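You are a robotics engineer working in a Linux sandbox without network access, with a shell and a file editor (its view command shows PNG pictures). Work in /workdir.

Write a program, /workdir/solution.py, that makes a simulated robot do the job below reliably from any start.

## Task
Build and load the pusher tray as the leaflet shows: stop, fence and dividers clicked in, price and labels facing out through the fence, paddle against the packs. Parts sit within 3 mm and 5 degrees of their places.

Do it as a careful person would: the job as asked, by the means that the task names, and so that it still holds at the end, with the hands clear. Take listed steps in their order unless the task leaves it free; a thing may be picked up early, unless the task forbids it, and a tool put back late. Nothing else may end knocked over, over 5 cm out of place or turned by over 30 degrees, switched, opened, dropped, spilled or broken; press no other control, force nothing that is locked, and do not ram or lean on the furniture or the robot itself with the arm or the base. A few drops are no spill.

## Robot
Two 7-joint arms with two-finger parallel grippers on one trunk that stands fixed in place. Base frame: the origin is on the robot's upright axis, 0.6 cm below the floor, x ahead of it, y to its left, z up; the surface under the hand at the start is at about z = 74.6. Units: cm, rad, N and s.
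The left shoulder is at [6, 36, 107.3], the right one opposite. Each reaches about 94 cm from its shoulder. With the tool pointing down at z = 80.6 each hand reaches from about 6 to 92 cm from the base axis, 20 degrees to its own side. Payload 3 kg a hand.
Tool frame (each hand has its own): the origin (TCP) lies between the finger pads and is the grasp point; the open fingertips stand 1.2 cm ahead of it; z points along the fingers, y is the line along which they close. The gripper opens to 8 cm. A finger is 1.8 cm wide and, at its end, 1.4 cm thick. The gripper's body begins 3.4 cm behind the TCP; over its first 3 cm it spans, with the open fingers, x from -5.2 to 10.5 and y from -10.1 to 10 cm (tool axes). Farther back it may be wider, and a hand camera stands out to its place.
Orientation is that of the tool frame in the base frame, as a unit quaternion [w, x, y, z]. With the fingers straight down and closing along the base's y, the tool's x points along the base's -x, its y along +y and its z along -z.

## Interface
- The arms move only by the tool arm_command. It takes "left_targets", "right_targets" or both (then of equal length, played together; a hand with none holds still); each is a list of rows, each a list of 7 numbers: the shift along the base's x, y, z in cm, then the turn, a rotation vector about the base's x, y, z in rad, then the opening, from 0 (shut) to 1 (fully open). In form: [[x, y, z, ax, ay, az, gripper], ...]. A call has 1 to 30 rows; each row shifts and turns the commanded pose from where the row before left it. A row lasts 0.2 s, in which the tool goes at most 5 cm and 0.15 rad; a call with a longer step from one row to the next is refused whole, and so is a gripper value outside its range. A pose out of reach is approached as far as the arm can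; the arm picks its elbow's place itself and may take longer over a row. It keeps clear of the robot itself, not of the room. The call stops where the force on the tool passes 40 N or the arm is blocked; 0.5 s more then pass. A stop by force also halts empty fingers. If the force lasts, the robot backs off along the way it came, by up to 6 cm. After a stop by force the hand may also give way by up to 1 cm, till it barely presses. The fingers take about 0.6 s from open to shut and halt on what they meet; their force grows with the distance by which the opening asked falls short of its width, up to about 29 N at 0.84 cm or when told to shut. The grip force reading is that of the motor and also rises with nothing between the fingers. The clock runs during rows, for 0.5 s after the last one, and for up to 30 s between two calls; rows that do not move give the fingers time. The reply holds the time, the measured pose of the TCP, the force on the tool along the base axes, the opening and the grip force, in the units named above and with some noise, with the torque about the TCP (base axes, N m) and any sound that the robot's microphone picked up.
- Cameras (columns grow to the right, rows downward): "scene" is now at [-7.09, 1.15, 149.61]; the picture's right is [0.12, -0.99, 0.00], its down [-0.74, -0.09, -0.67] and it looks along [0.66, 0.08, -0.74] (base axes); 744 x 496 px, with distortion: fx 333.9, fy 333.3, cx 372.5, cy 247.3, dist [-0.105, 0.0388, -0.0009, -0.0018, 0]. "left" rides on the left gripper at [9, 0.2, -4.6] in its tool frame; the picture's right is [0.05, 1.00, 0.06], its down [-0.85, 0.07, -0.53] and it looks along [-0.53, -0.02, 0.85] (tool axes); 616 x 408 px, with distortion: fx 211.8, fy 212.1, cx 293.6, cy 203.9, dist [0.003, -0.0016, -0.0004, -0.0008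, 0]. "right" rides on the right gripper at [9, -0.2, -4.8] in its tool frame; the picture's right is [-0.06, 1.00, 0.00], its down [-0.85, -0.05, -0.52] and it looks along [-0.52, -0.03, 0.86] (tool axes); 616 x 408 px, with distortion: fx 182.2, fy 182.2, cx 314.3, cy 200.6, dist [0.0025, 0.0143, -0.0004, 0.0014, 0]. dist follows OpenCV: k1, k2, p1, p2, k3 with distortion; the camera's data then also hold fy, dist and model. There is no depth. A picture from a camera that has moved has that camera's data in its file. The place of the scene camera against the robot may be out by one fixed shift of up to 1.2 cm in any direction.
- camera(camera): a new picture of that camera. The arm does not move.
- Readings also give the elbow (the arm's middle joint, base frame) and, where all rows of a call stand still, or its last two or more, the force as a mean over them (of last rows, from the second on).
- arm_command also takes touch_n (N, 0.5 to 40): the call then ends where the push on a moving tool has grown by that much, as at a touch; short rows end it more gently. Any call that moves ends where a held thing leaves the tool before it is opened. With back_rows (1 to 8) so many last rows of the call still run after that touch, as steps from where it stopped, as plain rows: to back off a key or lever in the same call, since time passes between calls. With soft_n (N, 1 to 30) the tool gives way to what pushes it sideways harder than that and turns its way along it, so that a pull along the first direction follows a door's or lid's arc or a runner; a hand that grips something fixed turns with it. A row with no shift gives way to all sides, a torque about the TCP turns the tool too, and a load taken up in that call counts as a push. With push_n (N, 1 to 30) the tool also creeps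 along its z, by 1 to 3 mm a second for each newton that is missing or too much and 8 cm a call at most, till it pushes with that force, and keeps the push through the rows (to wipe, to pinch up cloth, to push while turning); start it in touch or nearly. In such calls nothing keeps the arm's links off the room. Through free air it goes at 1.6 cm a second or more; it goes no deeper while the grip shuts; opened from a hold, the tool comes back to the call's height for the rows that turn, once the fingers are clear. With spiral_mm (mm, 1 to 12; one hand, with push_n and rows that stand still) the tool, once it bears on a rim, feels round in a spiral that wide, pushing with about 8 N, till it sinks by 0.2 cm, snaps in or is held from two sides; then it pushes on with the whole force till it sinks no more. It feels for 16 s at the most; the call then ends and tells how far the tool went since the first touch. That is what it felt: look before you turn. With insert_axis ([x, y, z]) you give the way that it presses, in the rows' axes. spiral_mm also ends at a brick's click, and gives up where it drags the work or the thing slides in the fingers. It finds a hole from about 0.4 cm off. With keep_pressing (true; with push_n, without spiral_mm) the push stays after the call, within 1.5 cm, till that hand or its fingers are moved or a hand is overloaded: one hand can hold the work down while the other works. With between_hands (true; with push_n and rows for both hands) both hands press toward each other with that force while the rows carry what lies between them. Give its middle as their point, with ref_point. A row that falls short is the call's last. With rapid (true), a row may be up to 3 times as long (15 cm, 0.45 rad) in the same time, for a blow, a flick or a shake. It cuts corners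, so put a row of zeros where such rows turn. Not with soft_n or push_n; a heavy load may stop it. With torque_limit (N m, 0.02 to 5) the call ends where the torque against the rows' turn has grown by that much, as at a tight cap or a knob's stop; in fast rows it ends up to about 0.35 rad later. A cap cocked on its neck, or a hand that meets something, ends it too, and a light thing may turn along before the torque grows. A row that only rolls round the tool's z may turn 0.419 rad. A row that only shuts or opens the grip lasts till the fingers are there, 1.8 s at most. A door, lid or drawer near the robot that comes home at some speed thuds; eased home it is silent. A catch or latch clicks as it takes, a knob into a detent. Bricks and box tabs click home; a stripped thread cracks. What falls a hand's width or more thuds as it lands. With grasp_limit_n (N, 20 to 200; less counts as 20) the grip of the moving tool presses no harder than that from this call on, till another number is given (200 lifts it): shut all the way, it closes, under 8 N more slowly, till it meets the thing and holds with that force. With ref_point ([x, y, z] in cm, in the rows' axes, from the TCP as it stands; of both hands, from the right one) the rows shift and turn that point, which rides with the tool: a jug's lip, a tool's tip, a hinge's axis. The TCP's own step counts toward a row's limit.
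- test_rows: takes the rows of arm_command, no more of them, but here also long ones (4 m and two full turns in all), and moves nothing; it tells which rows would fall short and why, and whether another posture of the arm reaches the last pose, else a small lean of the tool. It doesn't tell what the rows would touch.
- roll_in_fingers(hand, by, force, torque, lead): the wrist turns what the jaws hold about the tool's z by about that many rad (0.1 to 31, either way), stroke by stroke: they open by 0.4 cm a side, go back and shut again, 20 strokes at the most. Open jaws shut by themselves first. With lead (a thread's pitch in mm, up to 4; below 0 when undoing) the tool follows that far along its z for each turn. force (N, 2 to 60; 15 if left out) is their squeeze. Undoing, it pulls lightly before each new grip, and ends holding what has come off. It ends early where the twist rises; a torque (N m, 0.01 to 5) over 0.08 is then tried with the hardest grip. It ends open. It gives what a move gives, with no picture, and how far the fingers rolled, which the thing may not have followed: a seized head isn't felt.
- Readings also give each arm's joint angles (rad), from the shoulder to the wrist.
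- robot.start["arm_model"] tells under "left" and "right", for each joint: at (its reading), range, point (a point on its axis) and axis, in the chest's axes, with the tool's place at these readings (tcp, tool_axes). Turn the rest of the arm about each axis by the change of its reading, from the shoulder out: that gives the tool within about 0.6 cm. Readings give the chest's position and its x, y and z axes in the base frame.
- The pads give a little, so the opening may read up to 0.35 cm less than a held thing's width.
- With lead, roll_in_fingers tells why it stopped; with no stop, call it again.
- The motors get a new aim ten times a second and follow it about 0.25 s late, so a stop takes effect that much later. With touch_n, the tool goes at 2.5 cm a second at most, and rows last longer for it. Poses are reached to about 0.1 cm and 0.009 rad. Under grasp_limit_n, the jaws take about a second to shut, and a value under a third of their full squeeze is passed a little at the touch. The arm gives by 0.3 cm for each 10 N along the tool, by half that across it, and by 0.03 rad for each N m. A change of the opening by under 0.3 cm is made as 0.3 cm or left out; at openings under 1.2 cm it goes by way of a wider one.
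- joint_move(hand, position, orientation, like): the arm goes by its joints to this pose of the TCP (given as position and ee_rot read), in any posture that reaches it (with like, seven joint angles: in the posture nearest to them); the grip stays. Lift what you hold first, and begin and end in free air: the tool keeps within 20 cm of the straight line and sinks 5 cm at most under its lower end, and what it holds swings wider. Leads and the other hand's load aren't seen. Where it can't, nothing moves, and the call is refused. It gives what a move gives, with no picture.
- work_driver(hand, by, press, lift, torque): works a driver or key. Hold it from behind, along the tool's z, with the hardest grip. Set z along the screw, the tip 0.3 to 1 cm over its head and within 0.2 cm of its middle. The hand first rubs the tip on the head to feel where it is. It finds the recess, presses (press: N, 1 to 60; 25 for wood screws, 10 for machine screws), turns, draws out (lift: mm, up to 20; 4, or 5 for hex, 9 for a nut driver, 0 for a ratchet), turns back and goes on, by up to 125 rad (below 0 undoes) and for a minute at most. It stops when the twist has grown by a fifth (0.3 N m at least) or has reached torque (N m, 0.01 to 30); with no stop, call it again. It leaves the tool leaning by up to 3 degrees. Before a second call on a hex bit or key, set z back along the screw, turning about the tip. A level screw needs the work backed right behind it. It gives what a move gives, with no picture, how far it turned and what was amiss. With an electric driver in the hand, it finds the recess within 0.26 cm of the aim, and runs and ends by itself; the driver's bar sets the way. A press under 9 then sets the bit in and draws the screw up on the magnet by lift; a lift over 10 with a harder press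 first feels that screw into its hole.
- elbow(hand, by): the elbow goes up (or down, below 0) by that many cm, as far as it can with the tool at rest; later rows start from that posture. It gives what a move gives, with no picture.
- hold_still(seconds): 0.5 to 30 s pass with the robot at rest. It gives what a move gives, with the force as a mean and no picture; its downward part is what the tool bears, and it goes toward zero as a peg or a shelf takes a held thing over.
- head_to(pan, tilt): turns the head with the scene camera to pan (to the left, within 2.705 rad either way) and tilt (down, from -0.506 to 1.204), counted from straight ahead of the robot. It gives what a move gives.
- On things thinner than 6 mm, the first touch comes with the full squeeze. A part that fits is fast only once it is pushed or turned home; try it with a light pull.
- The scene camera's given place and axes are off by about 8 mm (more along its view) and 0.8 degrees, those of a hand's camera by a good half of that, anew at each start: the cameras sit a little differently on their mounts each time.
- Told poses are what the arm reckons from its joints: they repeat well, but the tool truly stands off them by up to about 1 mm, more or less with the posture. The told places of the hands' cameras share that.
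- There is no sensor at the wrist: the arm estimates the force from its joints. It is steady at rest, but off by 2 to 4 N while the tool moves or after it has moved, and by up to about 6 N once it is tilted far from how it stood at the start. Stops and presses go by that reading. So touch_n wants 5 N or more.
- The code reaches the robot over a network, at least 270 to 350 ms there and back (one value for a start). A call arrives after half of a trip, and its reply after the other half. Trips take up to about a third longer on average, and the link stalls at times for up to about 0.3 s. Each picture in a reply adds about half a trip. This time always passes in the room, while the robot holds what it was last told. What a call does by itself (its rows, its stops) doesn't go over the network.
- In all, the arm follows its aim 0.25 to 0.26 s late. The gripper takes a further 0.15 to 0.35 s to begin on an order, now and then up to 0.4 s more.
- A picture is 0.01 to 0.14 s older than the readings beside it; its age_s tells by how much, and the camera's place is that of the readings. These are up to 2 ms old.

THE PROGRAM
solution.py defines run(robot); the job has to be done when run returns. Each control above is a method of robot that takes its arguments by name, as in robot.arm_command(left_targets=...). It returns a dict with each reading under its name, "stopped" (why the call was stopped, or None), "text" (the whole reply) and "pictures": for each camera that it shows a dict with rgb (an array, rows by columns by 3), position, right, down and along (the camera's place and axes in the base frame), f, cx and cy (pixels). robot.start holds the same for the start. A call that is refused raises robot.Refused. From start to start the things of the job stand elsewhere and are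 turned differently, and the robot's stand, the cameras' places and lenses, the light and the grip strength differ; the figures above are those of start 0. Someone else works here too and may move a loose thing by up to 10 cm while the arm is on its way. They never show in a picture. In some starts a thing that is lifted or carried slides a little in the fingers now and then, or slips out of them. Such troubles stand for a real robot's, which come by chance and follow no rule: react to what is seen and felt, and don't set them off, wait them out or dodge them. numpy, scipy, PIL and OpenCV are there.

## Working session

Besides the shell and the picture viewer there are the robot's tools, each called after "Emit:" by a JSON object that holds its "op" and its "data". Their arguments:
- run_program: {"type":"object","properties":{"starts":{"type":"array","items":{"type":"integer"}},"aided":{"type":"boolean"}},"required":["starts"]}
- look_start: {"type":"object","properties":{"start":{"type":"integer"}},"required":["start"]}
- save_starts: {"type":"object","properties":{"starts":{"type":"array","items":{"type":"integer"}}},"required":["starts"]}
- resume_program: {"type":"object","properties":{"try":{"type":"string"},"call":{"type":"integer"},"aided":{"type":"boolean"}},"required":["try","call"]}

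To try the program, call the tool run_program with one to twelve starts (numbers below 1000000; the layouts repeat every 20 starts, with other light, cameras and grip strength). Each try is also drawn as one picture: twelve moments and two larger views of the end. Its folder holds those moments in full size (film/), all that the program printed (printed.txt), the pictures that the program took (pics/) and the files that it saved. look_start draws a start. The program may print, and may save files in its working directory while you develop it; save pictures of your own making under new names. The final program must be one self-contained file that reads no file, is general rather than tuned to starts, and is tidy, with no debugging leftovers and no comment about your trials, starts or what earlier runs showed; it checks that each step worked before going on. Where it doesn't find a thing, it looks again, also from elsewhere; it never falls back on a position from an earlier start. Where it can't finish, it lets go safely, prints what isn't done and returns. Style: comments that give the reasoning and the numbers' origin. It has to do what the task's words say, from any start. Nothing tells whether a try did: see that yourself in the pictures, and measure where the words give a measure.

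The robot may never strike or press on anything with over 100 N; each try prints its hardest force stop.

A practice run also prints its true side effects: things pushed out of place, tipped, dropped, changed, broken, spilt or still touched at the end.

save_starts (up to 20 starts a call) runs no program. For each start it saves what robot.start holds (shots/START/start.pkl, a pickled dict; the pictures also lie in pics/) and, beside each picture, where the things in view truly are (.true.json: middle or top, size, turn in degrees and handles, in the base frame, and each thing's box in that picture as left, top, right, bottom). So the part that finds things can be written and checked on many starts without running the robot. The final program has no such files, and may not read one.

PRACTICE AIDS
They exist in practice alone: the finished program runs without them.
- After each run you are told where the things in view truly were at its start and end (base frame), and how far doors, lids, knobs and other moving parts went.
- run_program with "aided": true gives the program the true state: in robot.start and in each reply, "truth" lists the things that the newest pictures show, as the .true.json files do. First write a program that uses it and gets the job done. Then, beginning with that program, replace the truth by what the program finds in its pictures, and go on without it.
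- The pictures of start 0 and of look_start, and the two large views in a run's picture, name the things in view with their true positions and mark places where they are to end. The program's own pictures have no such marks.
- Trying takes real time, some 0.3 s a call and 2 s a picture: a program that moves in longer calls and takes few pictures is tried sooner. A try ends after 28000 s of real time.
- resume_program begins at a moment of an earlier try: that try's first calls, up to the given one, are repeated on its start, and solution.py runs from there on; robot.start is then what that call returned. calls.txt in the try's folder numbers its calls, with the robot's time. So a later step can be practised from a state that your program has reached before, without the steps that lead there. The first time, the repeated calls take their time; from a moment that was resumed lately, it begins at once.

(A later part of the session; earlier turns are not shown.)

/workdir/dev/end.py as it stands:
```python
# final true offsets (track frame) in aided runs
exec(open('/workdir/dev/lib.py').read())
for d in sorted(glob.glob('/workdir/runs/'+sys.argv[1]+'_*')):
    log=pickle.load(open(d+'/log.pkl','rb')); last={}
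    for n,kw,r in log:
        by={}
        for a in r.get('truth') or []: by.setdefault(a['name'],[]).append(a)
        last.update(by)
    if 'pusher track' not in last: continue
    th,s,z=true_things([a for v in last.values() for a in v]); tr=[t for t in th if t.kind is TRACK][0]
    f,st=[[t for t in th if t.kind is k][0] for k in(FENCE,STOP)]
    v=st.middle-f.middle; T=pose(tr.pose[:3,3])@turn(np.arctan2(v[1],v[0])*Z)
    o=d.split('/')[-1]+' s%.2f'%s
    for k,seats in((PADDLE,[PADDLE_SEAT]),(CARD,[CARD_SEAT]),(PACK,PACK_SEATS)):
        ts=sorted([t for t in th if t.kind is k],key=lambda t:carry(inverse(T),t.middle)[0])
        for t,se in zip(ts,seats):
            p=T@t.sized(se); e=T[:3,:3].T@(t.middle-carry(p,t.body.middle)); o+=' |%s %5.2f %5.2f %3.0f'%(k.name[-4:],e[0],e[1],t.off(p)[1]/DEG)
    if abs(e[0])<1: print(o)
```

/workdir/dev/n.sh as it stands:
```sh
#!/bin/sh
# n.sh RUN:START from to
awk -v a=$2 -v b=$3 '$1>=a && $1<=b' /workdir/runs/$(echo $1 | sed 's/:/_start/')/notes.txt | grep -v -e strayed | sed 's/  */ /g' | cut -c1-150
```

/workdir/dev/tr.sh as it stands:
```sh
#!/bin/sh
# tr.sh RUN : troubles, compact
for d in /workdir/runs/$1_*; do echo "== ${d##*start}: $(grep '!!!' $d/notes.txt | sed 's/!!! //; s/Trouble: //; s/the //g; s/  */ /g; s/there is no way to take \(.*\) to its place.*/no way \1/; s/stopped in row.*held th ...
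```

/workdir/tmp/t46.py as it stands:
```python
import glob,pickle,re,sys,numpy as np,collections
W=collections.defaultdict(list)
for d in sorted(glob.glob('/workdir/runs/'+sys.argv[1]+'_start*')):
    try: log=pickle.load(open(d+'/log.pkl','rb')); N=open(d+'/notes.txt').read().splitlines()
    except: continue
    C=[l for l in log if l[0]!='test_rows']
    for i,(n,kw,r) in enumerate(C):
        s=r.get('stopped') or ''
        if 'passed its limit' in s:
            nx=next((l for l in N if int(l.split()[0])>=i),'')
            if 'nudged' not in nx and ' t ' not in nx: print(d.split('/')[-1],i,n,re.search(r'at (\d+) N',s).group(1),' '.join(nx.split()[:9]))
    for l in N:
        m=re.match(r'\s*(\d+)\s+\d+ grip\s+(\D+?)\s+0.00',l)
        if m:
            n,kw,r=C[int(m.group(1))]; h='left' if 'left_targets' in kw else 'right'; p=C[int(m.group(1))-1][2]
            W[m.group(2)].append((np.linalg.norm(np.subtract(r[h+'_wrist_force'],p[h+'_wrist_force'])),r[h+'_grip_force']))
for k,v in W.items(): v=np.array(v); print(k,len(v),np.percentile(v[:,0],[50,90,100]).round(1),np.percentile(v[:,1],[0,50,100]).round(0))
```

Emit:
{"op": "run_program", "data": {"starts": [239,240,241,242,243,244,245,246,247,248], "aided": true}}

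```text
start 239: the program ran to its end; ended at 1520 s after 738 calls; force stops 0; side effects: none; picture: runs/042_start239/film.png
truly, at the start (base frame, cm): pusher track middle [62.3, -7.4, 75.0], turned -84.0 degrees; pusher paddle middle [63.3, -40.8, 77.8], turned 99.0 degrees; coil spring middle [48.3, -33.2, 76.1], turned 106.0 degrees; sprout price card middle [54.2, 26.2, 77.2], turned -94.0 degrees; slim sprout pack middle [70.4, 15.3, 79.0], turned -103.0 degrees; slim sprout pack middle [58.5, 16.4, 79.0], turned -3.0 degrees; slim sprout pack middle [40.2, -28.2, 79.0], turned -88.0 degrees; rear stop middle [43.0, 17.2, 74.8], turned 123.0 degrees; clear fence middle [40.0, -43.9, 74.6], turned 79.0 degrees; lane divider middle [36.3, -7.9, 76.8], turned -91.0 degrees; lane divider middle [47.9, -10.9, 76.8], turned -86.0 degrees; spring holder middle [48.3, -33.2, 74.8], turned -74.0 degrees; leaflet middle [84.0, -14.6, 87.3], turned -92.0 degrees; card holder middle [54.0, 26.2, 74.8], turned -94.0 degrees
truly, at the end (base frame, cm): pusher track middle [62.3, -7.2, 75.0], turned -83.0 degrees; pusher paddle middle [62.7, -10.8, 79.0], turned -84.0 degrees; coil spring middle [62.9, -11.5, 78.0], turned -84.0 degrees; sprout price card middle [60.6, 7.2, 79.0], turned -173.0 degrees; slim sprout pack middle [61.1, 4.2, 81.0], turned -173.0 degrees; slim sprout pack middle [61.6, -0.9, 81.0], turned -174.0 degrees; slim sprout pack middle [62.0, -5.7, 81.0], turned -174.0 degrees; rear stop middle [63.7, -19.6, 76.4], turned -83.0 degrees; clear fence middle [60.6, 7.3, 77.0], turned -83.0 degrees; lane divider middle [56.5, -6.6, 77.5], turned -83.0 degrees; lane divider middle [67.8, -5.3, 77.5], turned -83.0 degrees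; plum middle [54.9, 85.4, 77.0], turned -12.0 degrees
The tray is built and loaded.

start 240: the program ran to its end; ended at 1809 s after 888 calls; force stops 0; side effects: none; picture: runs/042_start240/film.png
truly, at the start (base frame, cm): pusher track middle [60.4, -0.3, 75.6], turned -83.0 degrees; pusher paddle middle [78.4, -19.3, 78.1], turned 46.0 degrees; coil spring middle [63.2, -31.2, 76.6], turned 59.0 degrees; sprout price card middle [75.1, 23.3, 77.6], turned -34.0 degrees; slim sprout pack middle [50.5, -27.5, 79.3], turned 103.0 degrees; slim sprout pack middle [60.1, 25.1, 79.3], turned -77.0 degrees; slim sprout pack middle [45.5, 35.7, 79.3], turned -173.0 degrees; rear stop middle [78.8, -30.3, 75.4], turned -10.0 degrees; clear fence middle [44.3, 22.5, 75.2], turned -92.0 degrees; lane divider middle [44.7, -2.5, 77.3], turned -85.0 degrees; lane divider middle [49.3, -5.3, 77.3], turned -93.0 degrees; spring holder middle [63.2, -31.2, 75.4], turned -121.0 degrees; card holder middle [75.0, 23.1, 75.4], turned -34.0 degrees; leaflet middle [91.3, -6.2, 88.7], turned -76.0 degrees
truly, at the end (base frame, cm): pusher track middle [60.5, 0.0, 75.6], turned -83.0 degrees; pusher paddle middle [60.9, -3.2, 79.3], turned -83.0 degrees; coil spring middle [61.1, -3.9, 78.3], turned 97.0 degrees; sprout price card middle [58.9, 13.5, 79.2], turned -173.0 degrees; slim sprout pack middle [60.4, 1.5, 81.2], turned -173.0 degrees; slim sprout pack middle [59.2, 10.6, 81.2], turned -174.0 degrees; slim sprout pack middle [59.8, 5.9, 81.2], turned -173.0 degrees; rear stop middle [61.9, -11.5, 76.9], turned -83.0 degrees; clear fence middle [58.9, 13.5, 77.4], turned -83.0 degrees; lane divider middle [55.1, 0.6, 77.9], turned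 -83.0 degrees; lane divider middle [65.6, 1.8, 77.9], turned -83.0 degrees; plum middle [36.9, 89.9, 77.6], turned 3.0 degrees; plum middle [43.5, 91.3, 77.6], turned 93.0 degrees
The tray is built and loaded.

start 241: the program ran to its end; ended at 1769 s after 984 calls; force stops 3, the hardest at 51 N; side effects: none; picture: runs/042_start241/film.png
truly, at the start (base frame, cm): pusher track middle [44.3, -5.5, 74.1], turned -81.0 degrees; pusher paddle middle [63.8, -25.8, 76.7], turned -41.0 degrees; coil spring middle [41.6, -30.0, 75.1], turned 99.0 degrees; sprout price card middle [44.5, 21.4, 76.2], turned -74.0 degrees; slim sprout pack middle [56.7, 20.3, 77.8], turned 26.0 degrees; slim sprout pack middle [27.0, -22.2, 77.8], turned -92.0 degrees; slim sprout pack middle [54.1, 33.5, 77.8], turned -99.0 degrees; rear stop middle [52.4, -30.6, 73.9], turned 73.0 degrees; clear fence middle [38.5, 20.0, 73.7], turned 10.0 degrees; lane divider middle [27.5, -4.1, 75.8], turned -95.0 degrees; lane divider middle [32.4, -12.5, 75.8], turned -88.0 degrees; leaflet middle [74.7, 6.3, 85.7], turned -97.0 degrees; card holder middle [44.4, 21.3, 73.9], turned -74.0 degrees; spring holder middle [41.6, -30.0, 73.9], turned -81.0 degrees
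truly, at the end (base frame, cm): pusher track middle [44.7, -5.7, 74.1], turned -82.0 degrees; pusher paddle middle [45.2, -8.7, 77.8], turned -82.0 degrees; coil spring middle [45.3, -9.4, 76.9], turned 98.0 degrees; sprout price card middle [44.5, 21.4, 76.2], turned -74.0 degrees; slim sprout pack middle [56.7, 20.3, 77.8], turned 26.0 degrees; slim sprout pack middle [27.0, -22.2, 77.8], turned -92.0 degrees; slim sprout pack middle [54.1, 33.5, 77.8], turned -99.0 degrees; rear stop middle [52.4, -30.6, 73.9], turned 73.0 degrees; clear fence middle [43.0, 7.6, 75.9], turned 98.0 degrees; lane divider middle [27.5, -4.1, 75.8], turned -95.0 degrees; lane divider middle [32.4, -12.5, 75.8], turned -88.0 degrees; plum middle [40.7, 89.7, 76.1], turned -9.0 degrees; plum middle [47.5, 89.7, 76.1], turned 81.0 degrees
Not done: click the fence in; click the stop in; put the price card in; leave the card's h

start 242: the program ran to its end; ended at 1581 s after 772 calls; force stops 0; side effects: none; picture: runs/042_start242/film.png
truly, at the start (base frame, cm): pusher track middle [55.9, -15.8, 74.5], turned -109.0 degrees; pusher paddle middle [74.0, 26.7, 77.0], turned -111.0 degrees; coil spring middle [48.8, -38.5, 75.5], turned 89.0 degrees; sprout price card middle [58.8, -38.3, 76.6], turned 76.0 degrees; slim sprout pack middle [71.8, 5.0, 78.2], turned 64.0 degrees; slim sprout pack middle [54.7, 7.2, 78.2], turned -51.0 degrees; slim sprout pack middle [34.6, -30.8, 78.2], turned 78.0 degrees; rear stop middle [64.3, -46.1, 74.3], turned 111.0 degrees; clear fence middle [44.5, 6.9, 74.1], turned -59.0 degrees; lane divider middle [37.0, -12.0, 76.2], turned -86.0 degrees; lane divider middle [43.4, -15.5, 76.2], turned -108.0 degrees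; spring holder middle [48.8, -38.5, 74.3], turned -91.0 degrees; card holder middle [59.0, -38.4, 74.3], turned 76.0 degrees; leaflet middle [84.7, -22.9, 87.6], turned -96.0 degrees
truly, at the end (base frame, cm): pusher track middle [56.0, -15.6, 74.5], turned -108.0 degrees; pusher paddle middle [55.0, -18.8, 78.2], turned -109.0 degrees; coil spring middle [54.7, -19.5, 77.2], turned -109.0 degrees; sprout price card middle [60.2, -2.7, 78.1], turned 162.0 degrees; slim sprout pack middle [56.4, -14.3, 80.1], turned 161.0 degrees; slim sprout pack middle [59.3, -5.6, 80.1], turned 162.0 degrees; slim sprout pack middle [57.8, -10.0, 80.1], turned 161.0 degrees; rear stop middle [52.3, -26.6, 75.8], turned -108.0 degrees; clear fence middle [60.2, -2.8, 76.3], turned 72.0 degrees; lane divider middle [51.3, -12.8, 76.8], turned -108.0 degrees; lane divider middle [61.4, -16.2, 76.8], turned -108.0 degrees; plum middle [60.6, 78.1, 76.5], turned -16.0 degrees; spring holder middle [48.7, -38.5, 74.3], turned -91.0 degrees
The tray is built and loaded.

start 243: the program ran to its end; ended at 1683 s after 819 calls; force stops 0; side effects: none; picture: runs/042_start243/film.png
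truly, at the start (base frame, cm): pusher track middle [72.9, -3.4, 75.6], turned 102.0 degrees; pusher paddle middle [83.4, -32.8, 78.4], turned 178.0 degrees; coil spring middle [62.7, -25.3, 76.7], turned -81.0 degrees; sprout price card middle [79.2, 40.5, 77.9], turned 66.0 degrees; slim sprout pack middle [79.9, 24.1, 79.7], turned -103.0 degrees; slim sprout pack middle [70.6, 23.8, 79.7], turned 140.0 degrees; slim sprout pack middle [53.2, -30.7, 79.7], turned -132.0 degrees; rear stop middle [63.5, -39.6, 75.5], turned -93.0 degrees; clear fence middle [56.6, 22.9, 75.2], turned -40.0 degrees; lane divider middle [48.9, 7.1, 77.5], turned -88.0 degrees; lane divider middle [55.2, -4.2, 77.5], turned -90.0 degrees; spring holder middle [62.7, -25.3, 75.5], turned -82.0 degrees; card holder middle [79.4, 40.4, 75.5], turned 66.0 degrees; leaflet middle [99.1, 1.6, 87.1], turned -95.0 degrees
truly, at the end (base frame, cm): pusher track middle [72.9, -3.5, 75.6], turned 102.0 degrees; pusher paddle middle [72.2, 0.1, 79.7], turned 101.0 degrees; coil spring middle [72.0, 0.9, 78.7], turned -79.0 degrees; sprout price card middle [76.0, -17.9, 79.6], turned 12.0 degrees; slim sprout pack middle [75.4, -14.9, 81.8], turned 12.0 degrees; slim sprout pack middle [73.1, -5.0, 81.8], turned 11.0 degrees; slim sprout pack middle [74.3, -9.8, 81.8], turned 11.0 degrees; rear stop middle [70.3, 8.8, 77.1], turned -78.0 degrees; clear fence middle [76.0, -17.9, 77.6], turned -78.0 degrees; lane divider middle [78.9, -3.5, 78.1], turned -78.0 degrees; lane divider middle [67.6, -5.9, 78.1], turned -78.0 degrees
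The tray is built and loaded.

start 244: the program ran to its end; ended at 2060 s after 942 calls; force stops 0; side effects: none; picture: runs/042_start244/film.png
truly, at the start (base frame, cm): pusher track middle [57.0, -1.7, 75.8], turned -113.0 degrees; pusher paddle middle [69.8, 35.4, 78.6], turned 55.0 degrees; coil spring middle [48.3, -28.0, 76.9], turned 88.0 degrees; sprout price card middle [37.5, -23.7, 78.1], turned -110.0 degrees; slim sprout pack middle [74.9, 21.2, 79.8], turned 179.0 degrees; slim sprout pack middle [55.4, 23.2, 79.8], turned -138.0 degrees; slim sprout pack middle [62.1, -24.8, 79.8], turned -67.0 degrees; rear stop middle [48.2, -40.6, 75.6], turned -165.0 degrees; clear fence middle [41.3, 28.2, 75.4], turned 120.0 degrees; lane divider middle [36.8, 3.3, 77.6], turned -94.0 degrees; lane divider middle [43.7, 4.1, 77.6], turned -96.0 degrees; spring holder middle [48.3, -28.0, 75.6], turned -92.0 degrees; leaflet middle [81.3, -9.0, 88.6], turned -92.0 degrees; card holder middle [37.4, -23.7, 75.6], turned -110.0 degrees
truly, at the end (base frame, cm): pusher track middle [57.1, -1.5, 75.8], turned -113.0 degrees; pusher paddle middle [55.7, -4.9, 79.9], turned -113.0 degrees; coil spring middle [55.4, -5.6, 78.8], turned 67.0 degrees; sprout price card middle [63.0, 12.1, 79.8], turned 157.0 degrees; slim sprout pack middle [61.6, 9.3, 81.9], turned 157.0 degrees; slim sprout pack middle [59.6, 4.4, 81.9], turned 157.0 degrees; slim sprout pack middle [57.7, -0.2, 81.9], turned 157.0 degrees; rear stop middle [52.1, -13.1, 77.2], turned 67.0 degrees; clear fence middle [63.0, 12.1, 77.8], turned 67.0 degrees; lane divider middle [52.3, 2.0, 78.3], turned -113.0 degrees; lane divider middle [62.9, -2.6, 78.3],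 turned -113.0 degrees
The tray is built and loaded.

start 245: the program ran to its end; ended at 2763 s after 1047 calls; force stops 8, the hardest at 45 N; side effects: none; picture: runs/042_start245/film.png
truly, at the start (base frame, cm): pusher track middle [66.4, -9.7, 74.3], turned -75.0 degrees; pusher paddle middle [69.6, -30.8, 76.9], turned -145.0 degrees; coil spring middle [62.9, -35.7, 75.3], turned 103.0 degrees; sprout price card middle [55.4, 25.0, 76.4], turned 28.0 degrees; slim sprout pack middle [57.1, 14.2, 78.1], turned 128.0 degrees; slim sprout pack middle [49.9, -35.4, 78.1], turned 121.0 degrees; slim sprout pack middle [55.8, 35.0, 78.1], turned -124.0 degrees; rear stop middle [81.0, -44.0, 74.1], turned 157.0 degrees; clear fence middle [42.1, 16.5, 73.9], turned -79.0 degrees; lane divider middle [45.7, -10.5, 76.0], turned -86.0 degrees; lane divider middle [54.0, -4.1, 76.0], turned -80.0 degrees; card holder middle [55.4, 24.9, 74.1], turned 28.0 degrees; spring holder middle [62.9, -35.7, 74.1], turned -80.0 degrees
truly, at the end (base frame, cm): pusher track middle [66.3, -9.5, 74.3], turned -75.0 degrees; pusher paddle middle [68.5, -17.6, 78.2], turned -75.0 degrees; coil spring middle [68.7, -18.3, 77.1], turned 105.0 degrees; sprout price card middle [62.7, 4.0, 78.1], turned -165.0 degrees; slim sprout pack middle [13.5, -15.2, 6.9], turned 131.0 degrees; slim sprout pack middle [63.5, 1.2, 80.1], turned -165.0 degrees; slim sprout pack middle [67.2, -12.9, 80.1], turned -165.0 degrees; rear stop middle [69.5, -21.1, 75.6], turned -75.0 degrees; clear fence middle [62.6, 4.0, 76.1], turned 105.0 degrees; lane divider middle [60.7, -9.8, 76.6], turned -75.0 degrees; lane divider middle [71.3, -6.9, 76.6], turned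 -75.0 degrees; plum middle [41.3, 80.6, 76.3], turned 0.0 degrees; plum middle [48.0, 81.7, 76.3], turned 91.0 degrees; plum middle [46.8, 88.4, 76.3], turned -106.0 degrees
Not done: load the middle pack; push the paddle against the packs; find every part in its

start 246: the program ran to its end; ended at 1943 s after 951 calls; force stops 0; side effects: none; picture: runs/042_start246/film.png
truly, at the start (base frame, cm): pusher track middle [56.0, 1.2, 75.1], turned -81.0 degrees; pusher paddle middle [59.6, -26.7, 77.9], turned 53.0 degrees; coil spring middle [45.4, -30.8, 76.2], turned 90.0 degrees; sprout price card middle [52.7, 25.9, 77.4], turned -92.0 degrees; slim sprout pack middle [60.3, 24.8, 79.1], turned 93.0 degrees; slim sprout pack middle [34.5, -29.5, 79.1], turned -90.0 degrees; slim sprout pack middle [53.0, 39.8, 79.1], turned -60.0 degrees; rear stop middle [59.2, -36.0, 74.9], turned 40.0 degrees; clear fence middle [36.3, 19.7, 74.7], turned 153.0 degrees; lane divider middle [37.0, -9.1, 76.9], turned -95.0 degrees; lane divider middle [43.7, -0.3, 76.9], turned -85.0 degrees; card holder middle [52.5, 25.9, 74.9], turned -92.0 degrees; leaflet middle [81.0, 5.5, 87.1], turned -93.0 degrees; spring holder middle [45.4, -30.8, 74.9], turned -90.0 degrees
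truly, at the end (base frame, cm): pusher track middle [56.0, 1.3, 75.1], turned -80.0 degrees; pusher paddle middle [57.5, -7.4, 79.2], turned -80.0 degrees; coil spring middle [57.6, -8.2, 78.1], turned 100.0 degrees; sprout price card middle [53.4, 15.9, 79.1], turned -170.0 degrees; slim sprout pack middle [54.0, 12.8, 81.2], turned -170.0 degrees; slim sprout pack middle [55.0, 4.0, 78.6], turned -172.0 degrees; slim sprout pack middle [64.4, 37.1, 79.1], turned 0.0 degrees; rear stop middle [58.1, -11.1, 76.5], turned -80.0 degrees; clear fence middle [53.5, 15.9, 77.1], turned -80.0 degrees; lane divider middle [50.1, 1.7, 77.6], turned -80.0 degrees; lane divider middle [61.4, 3.6, 77.6], turned -80.0 degrees
Not done: load the rear pack; load the middle pack; push the paddle against the packs; fin

start 247: the program ran to its end; ended at 1707 s after 798 calls; force stops 0; side effects: none; picture: runs/042_start247/film.png
truly, at the start (base frame, cm): pusher track middle [48.0, -9.2, 74.1], turned -93.0 degrees; pusher paddle middle [51.7, -31.0, 76.8], turned 113.0 degrees; coil spring middle [40.5, -34.7, 75.2], turned 95.0 degrees; sprout price card middle [33.4, -34.8, 76.3], turned -68.0 degrees; slim sprout pack middle [55.5, 12.9, 78.0], turned 0.0 degrees; slim sprout pack middle [49.0, 22.0, 78.0], turned 23.0 degrees; slim sprout pack middle [57.9, 34.4, 78.0], turned -110.0 degrees; rear stop middle [32.6, 16.7, 74.0], turned -120.0 degrees; clear fence middle [60.3, -40.1, 73.7], turned 97.0 degrees; lane divider middle [28.0, -13.9, 75.9], turned -91.0 degrees; lane divider middle [32.4, -4.5, 75.9], turned -92.0 degrees; spring holder middle [40.5, -34.7, 74.0], turned -85.0 degrees; leaflet middle [71.5, -5.4, 85.5], turned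 -92.0 degrees; card holder middle [33.2, -34.8, 74.0], turned -68.0 degrees
truly, at the end (base frame, cm): pusher track middle [48.0, -9.0, 74.1], turned -93.0 degrees; pusher paddle middle [47.8, -12.4, 78.1], turned -94.0 degrees; coil spring middle [47.8, -13.2, 77.1], turned 86.0 degrees; sprout price card middle [48.8, 5.2, 78.0], turned 177.0 degrees; slim sprout pack middle [48.6, 2.0, 80.0], turned 176.0 degrees; slim sprout pack middle [48.5, -2.7, 80.0], turned 176.0 degrees; slim sprout pack middle [48.0, -7.4, 80.0], turned 176.0 degrees; rear stop middle [47.2, -21.2, 75.5], turned 87.0 degrees; clear fence middle [48.8, 5.2, 76.0], turned -93.0 degrees; lane divider middle [42.5, -7.4, 76.6], turned -93.0 degrees; lane divider middle [53.6, -8.1, 76.6], turned -93.0 degrees; plum middle [43.5, 85.4, 76.1], turned -10.0 degrees; plum middle [50.3, 85.4, 76.1], turned 81.0 degrees
The tray is built and loaded.

start 248: the program ran to its end; ended at 1406 s after 699 calls; force stops 0; side effects: none; picture: runs/042_start248/film.png
truly, at the start (base frame, cm): pusher track middle [51.4, 3.5, 74.0], turned -93.0 degrees; pusher paddle middle [60.3, -15.4, 76.4], turned -35.0 degrees; coil spring middle [50.5, -25.3, 74.9], turned 88.0 degrees; sprout price card middle [39.4, -25.3, 75.9], turned -120.0 degrees; slim sprout pack middle [74.4, 28.4, 77.5], turned 124.0 degrees; slim sprout pack middle [53.6, 25.0, 77.5], turned 88.0 degrees; slim sprout pack middle [60.0, 40.9, 77.5], turned 44.0 degrees; rear stop middle [38.9, 28.1, 73.8], turned 40.0 degrees; clear fence middle [58.1, -42.2, 73.6], turned 41.0 degrees; lane divider middle [34.5, 5.6, 75.6], turned -101.0 degrees; lane divider middle [39.8, 1.1, 75.6], turned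 -83.0 degrees; spring holder middle [50.5, -25.3, 73.8], turned -92.0 degrees; card holder middle [39.2, -25.2, 73.8], turned -120.0 degrees; leaflet middle [82.3, -3.4, 86.7], turned -98.0 degrees
truly, at the end (base frame, cm): pusher track middle [51.5, 3.9, 74.0], turned -93.0 degrees; pusher paddle middle [51.4, 0.8, 77.5], turned -93.0 degrees; coil spring middle [51.4, 0.1, 76.6], turned 87.0 degrees; sprout price card middle [52.1, 16.8, 77.5], turned 177.0 degrees; slim sprout pack middle [51.3, 5.4, 79.3], turned 177.0 degrees; slim sprout pack middle [51.9, 14.1, 79.3], turned 177.0 degrees; slim sprout pack middle [51.7, 9.7, 79.3], turned 177.0 degrees; rear stop middle [51.0, -7.1, 75.2], turned -93.0 degrees; clear fence middle [52.1, 16.8, 75.7], turned -93.0 degrees; lane divider middle [46.5, 5.2, 76.2], turned -93.0 degrees; lane divider middle [56.6, 4.8, 76.2], turned 87.0 degrees
The tray is built and loaded.
```

```bash
cd /workdir && sh dev/tr.sh 042 | cut -c1-420; python dev/end.py 042; python tmp/t46.py 042
```

```text
== 239:  60 INJECT paddle [ 63.7 -19.6 81.5]; 171 INJECT pack [58.5 16.4 94.4]; 223 right arm has no clear way; 226 INJECT fence [47. 9.4 87.8]; 328 INJECT stop [ 63.7 -19.8 90.8]; 551 INJECT pack [ 40.3 -28.2 91.3]; 703 The tray is built and loaded.
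== 240:  58 INJECT paddle [ 78.2 -19.3 81.6]; 61 paddle has slipped out of fingers; 199 INJECT fence [58.6 13.1 93.4]; 328 INJECT stop [ 62. -11.8 81.5]; 596 INJECT pack [ 50.5 -27.3 88.7]; 629 no way pack; 651 REAL DROP; 846 The tray is built and loaded.
== 241:  58 INJECT paddle [ 46.1 -16.8 80.2]; 114 INJECT spring [44.9 -9.5 79.9]; 124 spring has slipped out of fingers; 153 INJECT fence [32.2 11.4 81.4]; 235 fence did not click; 290 fence did not click; 347 fence did not click; 405 fence did not click; 456 fence did not click; 505 fence did not click; 553 fence did not click; 596 fence did not click; 644 fence did not click; 692 fence did not click; 739 fence did 
== 242:  60 INJECT paddle [74.1 26.6 80.5]; 63 paddle has slipped out of fingers; 274 INJECT stop [ 41. -38.6 82.9]; 447 INJECT divider [ 51.4 -13. 79.4]; 451 divider has slipped out of fingers; 621 INJECT pack [ 34.6 -31. 94.7]; 735 The tray is built and loaded.
== 243:  57 INJECT paddle [70.3 8.9 84.9]; 140 INJECT fence [59.5 8.1 86.4]; 570 INJECT pack [72.3 -0.3 92.2]; 596 stopped (right hand): held thing left tool; commanded pose is now; 715 paddle does not slide along rail; 780 The tray is built and loaded.
== 244:  59 INJECT paddle [ 52.1 -13.3 82.4]; 84 INJECT pack [ 68.8 -35.1 88.3]; 191 INJECT fence [41.4 28.2 78.9]; 194 fence has slipped out of fingers; 217 fingers missed fence; 335 stop has slipped out of fingers; 355 REAL DROP; 499 INJECT divider [43.7 4.1 90.1]; 640 REAL DROP; 661 INJECT pack [61.4 8.6 91.4]; 720 no way pack; 898 The tray is built and loaded.
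== 245:  118 INJECT spring [ 67.6 -13.8 81.6]; 271 stopped (right hand): held thing left tool; commanded pose is now; 464 stopped (right hand): held thing left tool; commanded pose is now; 485 no way pack; 601 no way pack; 622 no way pack; 640 no way pack; 658 no way pack; 676 no way pack; 694 no way pack; 712 no way pack; 730 no way pack; 748 no way pack; 793 REAL DROP; 817 no way pack; 844 INJECT pack [ 63.9 -1.7 1
== 246:  162 INJECT fence [36.3 19.6 91.1]; 490 INJECT pack [54.2 12.2 90.6]; 517 no way pack; 535 no way pack; 553 no way pack; 628 pack does not go into its seat; 646 pack does not go into its seat; 659 pack does not go into its seat; 675 pack does not go into its seat; 693 pack does not go into its seat; 711 pack does not go into its seat; 728 pack does not go into its seat; 746 pack does not go into its seat; 764
== 247:  64 INJECT paddle [ 47.4 -21.3 80.1]; 68 paddle has slipped out of fingers; 124 INJECT spring [ 47.7 -13.5 80.1]; 131 spring has slipped out of fingers; 157 INJECT fence [ 50.2 -33.1 79.8]; 234 INJECT stop [32.5 16.6 94.5]; 359 INJECT divider [53.7 -8.4 88.6]; 493 INJECT pack [51.9 4.9 96.1]; 516 no way pack; 535 no way pack; 554 no way pack; 574 INJECT pack [ 47.8 -12.1 89.2]; 641 no way pack; 762 The tray i
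== 248:  62 INJECT paddle [51. -7.5 79.6]; 66 paddle has slipped out of fingers; 228 INJECT stop [ 61.6 -17.9 85.3]; 437 INJECT pack [53.6 25.1 87. ]; 504 INJECT pack [51.4 1.2 87.9]; 666 The tray is built and loaded.
042_start239 s1.05 |ddle  0.09 -0.01   1 |card  0.04 -0.04   0 |pack -0.03  0.11   0 |pack  0.03  0.03   1 |pack -0.10 -0.13   1
042_start240 s0.98 |ddle -0.07  0.02   0 |card -0.02  0.02   0 |pack -0.01 -0.03   1 |pack  0.01  0.01   0 |pack -0.17  0.08   0
042_start242 s0.98 |ddle  0.07  0.06   1 |card -0.04 -0.08   0 |pack  0.10 -0.02   0 |pack  0.05 -0.06   1 |pack -0.04 -0.03   1
042_start243 s1.07 |ddle  0.08 -0.07   1 |card  0.04 -0.03   0 |pack -0.06 -0.06   0 |pack  0.02 -0.05   1 |pack -0.06  0.12   1
042_start244 s1.07 |ddle  0.08  0.06   0 |card -0.01  0.02   0 |pack -0.05 -0.16   0 |pack  0.09 -0.05   0 |pack  0.02  0.03   0
042_start247 s1.03 |ddle -0.04  0.01   1 |card -0.01 -0.06   0 |pack  0.16 -0.07   1 |pack -0.09  0.12   1 |pack -0.21 -0.10   1
042_start248 s0.94 |ddle -0.04  0.04   0 |card  0.01  0.01   0 |pack -0.04 -0.07   0 |pack -0.14 -0.07   0 |pack -0.22 -0.27   0
042_start241 570 arm_command 40 570 1130 pressed fence 0.00 -2.10 0.20 6.30 0.01
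042_start241 660 arm_command 51 660 1295 touch -0.02 -0.06 0.21
042_start241 895 arm_command 40 897 1720 touch -0.07 -0.06 0.16
paddle 13 [0.2 1.8 1.9] [29. 37. 43.]
spring 10 [0.3 1.4 2.7] [30. 36. 43.]
fence 28 [0.4 1.3 2.8] [22. 35. 43.]
pack 50 [0.5 1.2 1.9] [17. 18. 21.]
stop 18 [0.2 0.7 1.1] [29. 41. 43.]
price card 9 [0.2 0.5 0.6] [29. 35. 43.]
divider 20 [0.3 1.8 2.7] [29. 38. 43.]
card holder 2 [1.9 2.6 2.8] [42. 42. 42.]
```

```bash
cd /workdir && wc -l src/*.py && cat src/i_job.py
```

```text
   149 src/a_geom.py
   185 src/b_parts.py
   427 src/c_vision.py
   237 src/d_arm.py
   210 src/e_room.py
   215 src/f_plan.py
   400 src/g_eyes.py
   373 src/h_hands.py
   242 src/i_job.py
  2438 total
# ---------------------------------------------------------------------------------------------
# The job, in the leaflet's order
# ---------------------------------------------------------------------------------------------

TRIES = 16
UNREADABLE = ValueError, IndexError, cv2.error      # what the arithmetic raises on pictures that show nothing of a thing
# How far the task lets a part be off its seat: along the track, across it and in height; and by what angle.
NEAR_ENOUGH = (0.3, 0.3, 0.3), 5 * DEG


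class Job:
    def __init__(self, robot):
        self.robot = robot
        self.room = Room([Arm(robot, name, self.listen) for name in ("left", "right")], 74.2)
        self.eyes = Eyes(robot, self.room)
        self.hands = Hands(self.room, self.eyes)
        self.clicked = False    # whether the part last put in has been heard to click
        self.seats = {}         # each part in the tray, with its seat in its base
        self.homes = {}         # each holder that was moved, with where it stood
        self.surveys = 0

    def listen(self, reply):
        self.clicked |= any(sound in str(reply.get("heard")) for sound in ("snap", "click"))
        for arm in self.room.arms:
            arm.read(reply)
            if arm.holding():
                self.room.move(arm.load, arm.pose @ arm.hold)

    def steps(self):
        return [("find the parts", self.survey),
                ("slide the paddle on", self.fit_paddle),
                ("put the spring in", self.fit_spring),
                ("click the fence in", self.click_in, FENCE, FENCE_SEAT),
                ("click the stop in", self.click_in, STOP, STOP_SEAT),
                ("put the price card in", self.fit_card),
                ("leave the card's holder where it was", self.put_holder_back),
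                ("click the first divider in", self.click_in, DIVIDER, DIVIDER_SEATS[0]),
                ("click the second divider in", self.click_in, DIVIDER, DIVIDER_SEATS[1]),
                ("push the paddle back", self.move_paddle, PADDLE_BACK),
                ("load the front pack", self.load_front_pack),
                ("load the rear pack", self.load_rear_pack),
                ("load the middle pack", self.load_middle_pack),
                ("push the paddle against the packs", self.close_up),
                ("find every part in its place", self.inspect)]

    def attempt(self, step, *arguments):
        """Do a step, starting over from what is then seen whenever it goes wrong. Tells whether it is done."""
        for _ in range(TRIES):
            try:
                self.hands.start_over()
                step(*arguments)
                return True
            except (Trouble, self.robot.Refused, *UNREADABLE) as trouble:
                print(f"Trouble: {trouble}")
                self.hands.back_off()
        return False

    def finish(self):
        """Leave whatever is still held on the table, and take the hands away."""
        for arm in self.room.arms:
            if arm.load:
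                self.hands.get_rid_of_load(arm)
        for arm in self.room.arms:
            self.room.park(arm)

    def survey(self):
        room, eyes = self.room, self.eyes
        for arm in room.arms:       # first above the leaflet's height, wherever it may stand
            arm.go(pose((min(arm.aim[0, 3], 52), arm.aim[1, 3], 112), arm.aim[:3, :3]))
            room.park(arm)
        eyes.find_track_and_leaflet()
        self.surveys += 1
        views = eyes.calibrate(self.surveys - 1)
        page = carry(room.things[1].pose, room.things[1].look.points)
        eyes.find_leaflet([room.things[1].middle], sorted(views, key=lambda view: -view.sees(page).mean())[:7])
        eyes.find_parts(views)
        note("survey", None, None)  # DEV

    def next_part(self, kind):
        """The part of that kind to go on with: one in hand, else the nearest; but one that is stuck can wait for room."""
        room = self.room
        parts = [part for part in room.of_kind(kind) if part not in self.seats]
        return min(parts, key=lambda part: (not room.holder(part), len(room.stuck[part]) > 2, room.track.gap(part.middle)))

    def lies_in(self, part, base, seat, within=NEAR_ENOUGH):
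        off = carry(inverse(base.pose), part.middle) - carry(seat, part.body.middle)
        return not self.room.holder(part) and np.linalg.norm(off / within[0]) < 1 and part.off(base.pose @ seat)[1] < within[1]

    def bring_over(self, part, base, seat, depth):
        """Hold the part above its seat. Gives the arm, and the place, as the part is turned to go there."""
        move = self.hands.fetch(part, lambda: ([base.pose @ seat @ way for way in part.kind.ways], 0))
        seat = min((seat @ way for way in part.kind.ways), key=lambda T: apart(base.pose @ T, move.place)[1])
        self.hands.hold_over(move.arm, base, seat, depth)
        return move.arm, base.pose @ seat

    def put_in(self, part, base, seat, depth, across):
        """Set the part into a seat of that depth, unless it is there already."""
        if not self.lies_in(part, base, seat):
            arm, place = self.bring_over(part, base, seat, depth)
            self.clicked = False
            self.hands.lower_into(arm, place, depth, across)
            self.hands.release(arm, place, base)
        part.base = base

    def check(self, part, base, seat, within=NEAR_ENOUGH):
        """Make sure that the part is in its seat; before it counts as amiss, it is looked at from more sides."""
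        room, eyes = self.room, self.eyes
        part.base = base
        views = [eyes.picture(arm) for arm in room.arms if not arm.parked()]
        for in_doubt in (False, True):
            views += eyes.views_round(part) if in_doubt else []
            seen = eyes.confirm(part, views)
            note("check", part, None, seen, *part.off(base.pose @ seat))  # DEV
            if seen and self.lies_in(part, base, seat, within):
                self.seats[part] = seat
                return
        if not seen:
            room.lost.append(part)
        raise Trouble(f"the {part.kind.name} is not in its seat")

    def fit_paddle(self):
        """Set the paddle down behind the rail, and push it on."""
        room, paddle = self.room, self.room.of_kind(PADDLE)[0]
        entry = paddle.sized(PADDLE_ENTRY)
        in_line = shift(min(room.along(paddle), entry[0, 3]), 0, entry[2, 3])
        self.put_in(paddle, room.track, in_line if self.lies_in(paddle, room.track, in_line) else entry, 0, X)
        self.move_paddle(PADDLE_SEAT)

    def move_paddle(self, seat):
        room, paddle = self.room, self.room.of_kind(PADDLE)[0]
        seat = paddle.sized(seat)
        if abs(room.along(paddle) - seat[0, 3]) > 0.15:
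            self.hands.push_paddle(paddle, seat[0, 3])
        self.check(paddle, room.track, seat)

    def fit_spring(self):
        spring, paddle = self.next_part(SPRING), self.room.of_kind(PADDLE)[0]
        seat = spring.sized(SPRING_IN_PADDLE)
        self.put_in(spring, paddle, seat, CUP_DEPTH, Y)
        self.check(spring, paddle, seat)

    def click_in(self, kind, seat):
        """Set a part into its socket, let go and press it home: in the middle, and if need be toward the ends."""
        part = self.next_part(kind)
        along, across = (X, Y) if kind is DIVIDER else (Y, X)
        self.put_in(part, self.room.track, part.sized(seat), SLAB_TOP - SOCKET_FLOOR, across)
        top = part.body.corners[part.body.corners[:, 2] > part.body.high[2] - 0.01]
        for share in (0, 0.6, -0.6):
            if not self.clicked:
                self.hands.press(part, top.mean(axis=0) + share * (top @ along).max() * along, lambda: self.clicked)
        if not self.clicked:
            part.base = None
            self.room.lost.append(part)
            raise Trouble(f"the {kind.name} did not click")
        self.seats[part], self.clicked = part.sized(seat), False

    def fit_card(self):
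        room, hands, card = self.room, self.hands, self.next_part(CARD)
        seat = card.sized(CARD_SEAT)
        if card.base and card.base.kind is CARD_HOLDER:
            under_way = room.holder(card.base)
            if not under_way and not self.eyes.read_card(card):
                room.lost.append(card)
                raise Trouble("the price card is not to be read")
            # A card can't be laid down for the other hand, but it can be taken there in its holder.
            if under_way or not within_one_reach(room, card, room.track.pose @ seat):
                self.homes.setdefault(card.base, card.base.pose)
                hands.set_down(hands.fetch(card.base, lambda: handing_places(room, card, room.track.pose @ seat)))
        self.put_in(card, room.track, seat, SLOT_DEPTH * card.scale, Y)
        self.check(card, room.track, seat)

    def put_holder_back(self):
        for holder, home in self.homes.items():
            self.hands.set_down(self.hands.fetch(holder, lambda: ([home], 0)))

    def load_pack(self, x, leeway, clear=0.0, beyond=0.0):
        """Stand a pack in the lane within the leeway of x.

        It is lowered at x + clear, off the fence or paddle, and moved to x + beyond.
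        """
        pack, track = self.next_part(PACK), self.room.track
        seat, depth = pack.sized(PACK_SEATS[0]), LANE_DEPTH * pack.scale
        seat[0, 3] = x
        within = (leeway, 0.22, 0.3), 4 * DEG       # stricter than the task, while the pack can still be taken out
        if not self.lies_in(pack, track, seat, within):
            arm, place = self.bring_over(pack, track, shift(clear) @ seat, depth)
            self.hands.lower_into(arm, place, depth, Y)
            tool = track.pose @ shift(beyond) @ seat @ inverse(arm.hold)
            tool[2, 3] = arm.pose[2, 3] + 0.08
            arm.go(up(0.15, arm.aim), tool, pace=0.04)
            arm.settle(tool)
            self.hands.release(arm, track.pose @ seat, track)
        self.check(pack, track, seat, within)

    def packs_in_lane(self):
        return sorted((part for part in self.seats if part.kind is PACK), key=self.room.along)

    def load_front_pack(self):
        # The light track yields, so 2 mm too far bring the pack up to the fence whatever the cameras' error.
        self.load_pack(PACK_SEATS[0][0, 3] * self.room.track.scale, 0.22, clear=0.5, beyond=-0.2)

    def load_rear_pack(self):
        paddle = self.room.of_kind(PADDLE)[0]
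        self.load_pack(self.room.along(paddle) - PACK_TO_PADDLE * paddle.scale - 0.05, 0.5, clear=-0.5)

    def load_middle_pack(self):
        """It goes in midway, where the fingers have room; the paddle will bring it to its place."""
        self.load_pack(np.mean([self.room.along(pack) for pack in self.packs_in_lane()]), 3)

    def close_up(self):
        """The paddle can't be pulled back from the packs; so it is stopped short, and measured with the hands away."""
        room, hands, paddle = self.room, self.hands, self.room.of_kind(PADDLE)[0]
        seat = paddle.sized(PADDLE_SEAT)
        arm, tool = hands.push_paddle(paddle, min(seat[0, 3] + 0.45, room.along(paddle) - 0.01))
        stood = room.track.pose
        for _ in range(3):
            if not self.eyes.confirm(paddle, self.eyes.views_round(paddle)) or room.track.off(stood)[0] > 0.4:
                room.lost.append(paddle)
                raise Trouble("the paddle is not where it was")
            left = room.along(paddle) - seat[0, 3]
            if left < 0.12:
                break
            tool = hands.push_on(arm, tool, -room.track.pose[:3, 0], left)
            room.slide(paddle, seat[0, 3])
        self.check(paddle, room.track, seat)

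    def inspect(self):
        """Look over the parts that are not clicked fast."""
        self.seats.update((pack, pack.sized(seat)) for pack, seat in zip(self.packs_in_lane(), PACK_SEATS))
        for part, seat in self.seats.items():
            if part.kind in (SPRING, PACK):
                self.check(part, part.base, seat)


def run(robot):
    job = Job(robot)
    steps = job.steps()
    while steps and job.attempt(*steps[0][1:]):
        steps.pop(0)
    job.room.lost, job.hands.in_the_way = [], None
    job.attempt(job.finish)
    print("Not done: " + "; ".join(name for name, *_ in steps) if steps else "The tray is built and loaded.")
```

```bash
cd /workdir && sh dev/n.sh 042:241 140 300 | cut -c1-200 | head -90
```

```text
 143 319 confirm fence sup 0.61 moved 0.14 0.4 err(-0.03 0.06 -0.06|180 t90) 0.83 1.00
 145 325 confirm fence sup 0.78 moved 0.11 0.7 err(0.08 0.08 -0.06|180 t90) 0.92 1.00
 148 331 grip fence 0.00 4.22 4.29 -0.01 0.06 -0.02
 151 335 refused 33.23 11.27 84.28
 153 !!! INJECT fence [32.2 11.4 81.4]
 156 !!! Trouble: injected drop
 167 366 search fence sup 0.68 mer 0.75 err(-0.10 0.07 -0.11|90 t180) 
 167 366 plan fence 0.63 -1.00 1.00 0.00
 172 396 confirm fence sup 0.68 moved 0.09 0.0 err(-0.11 -0.02 -0.11|90 t180) 0.70 0.00
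 174 400 confirm fence sup 0.69 moved 0.04 0.1 err(-0.11 0.02 -0.11|90 t180) 0.70 0.00
 177 408 grip fence 0.00 1.17 1.17 -0.01 0.08 0.03
 182 418 confirm track sup 0.80 moved 0.05 0.0 err(-0.03 -0.06 -0.08|0 t0) 0.87 0.00
 182 418 weigh fence sup 0.82 moved 0.06 0.4 err(-0.07 0.01 -0.12|90 t180) 0.82 0.66 2.00
 182 418 load fence sup 0.82 moved 0.04 0.4 err(-0.04 0.00 -0.11|90 t180) 0.82 0.79
 191 434 lower fence 0.00 0.01 0.00 0.02 1.00
 194 439 reach fence 0.13
 199 448 touch -0.01 0.05 0.08
 206 455 pressed fence 0.00 -8.50 -9.40 34.80 0.04 0.05 0.02
 208 458 reach fence 0.13
 213 469 touch -0.01 -0.00 0.08
 220 477 pressed fence 0.00 -10.40 -7.60 32.50 0.00 0.04 0.03
 222 480 reach fence 0.14
 226 487 touch 0.05 0.01 0.12
 233 494 pressed fence 0.00 -7.20 -9.10 32.70 0.02 0.13 -0.02
 235 !!! Trouble: the fence did not click
 247 520 search fence sup 0.64 mer 0.61 err(0.01 0.01 -0.11|89 t180) 
 247 520 confirm track sup 0.92 moved 0.10 0.2 err(0.03 0.03 -0.08|0 t0) 0.95 0.00
 247 520 confirm card holder sup 0.86 moved 0.03 0.2 err(-0.01 0.01 -0.09|180 t0) 0.89 0.00
 247 520 reach fence 0.23
 252 544 touch 0.01 0.02 0.15
 258 551 pressed fence 0.00 -7.40 5.70 34.90 0.03 -0.05 -0.02
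 260 554 reach fence 0.27
 268 572 touch 0.00 0.02 0.10
 275 579 pressed fence 0.00 -8.50 -8.50 33.40 -0.01 0.14 0.00
 277 582 reach fence 0.16
 281 590 touch -0.03 0.05 0.12
 288 597 pressed fence 0.00 -9.60 -7.80 31.20 0.03 0.10 0.00
 290 !!! Trouble: the fence did not click
```

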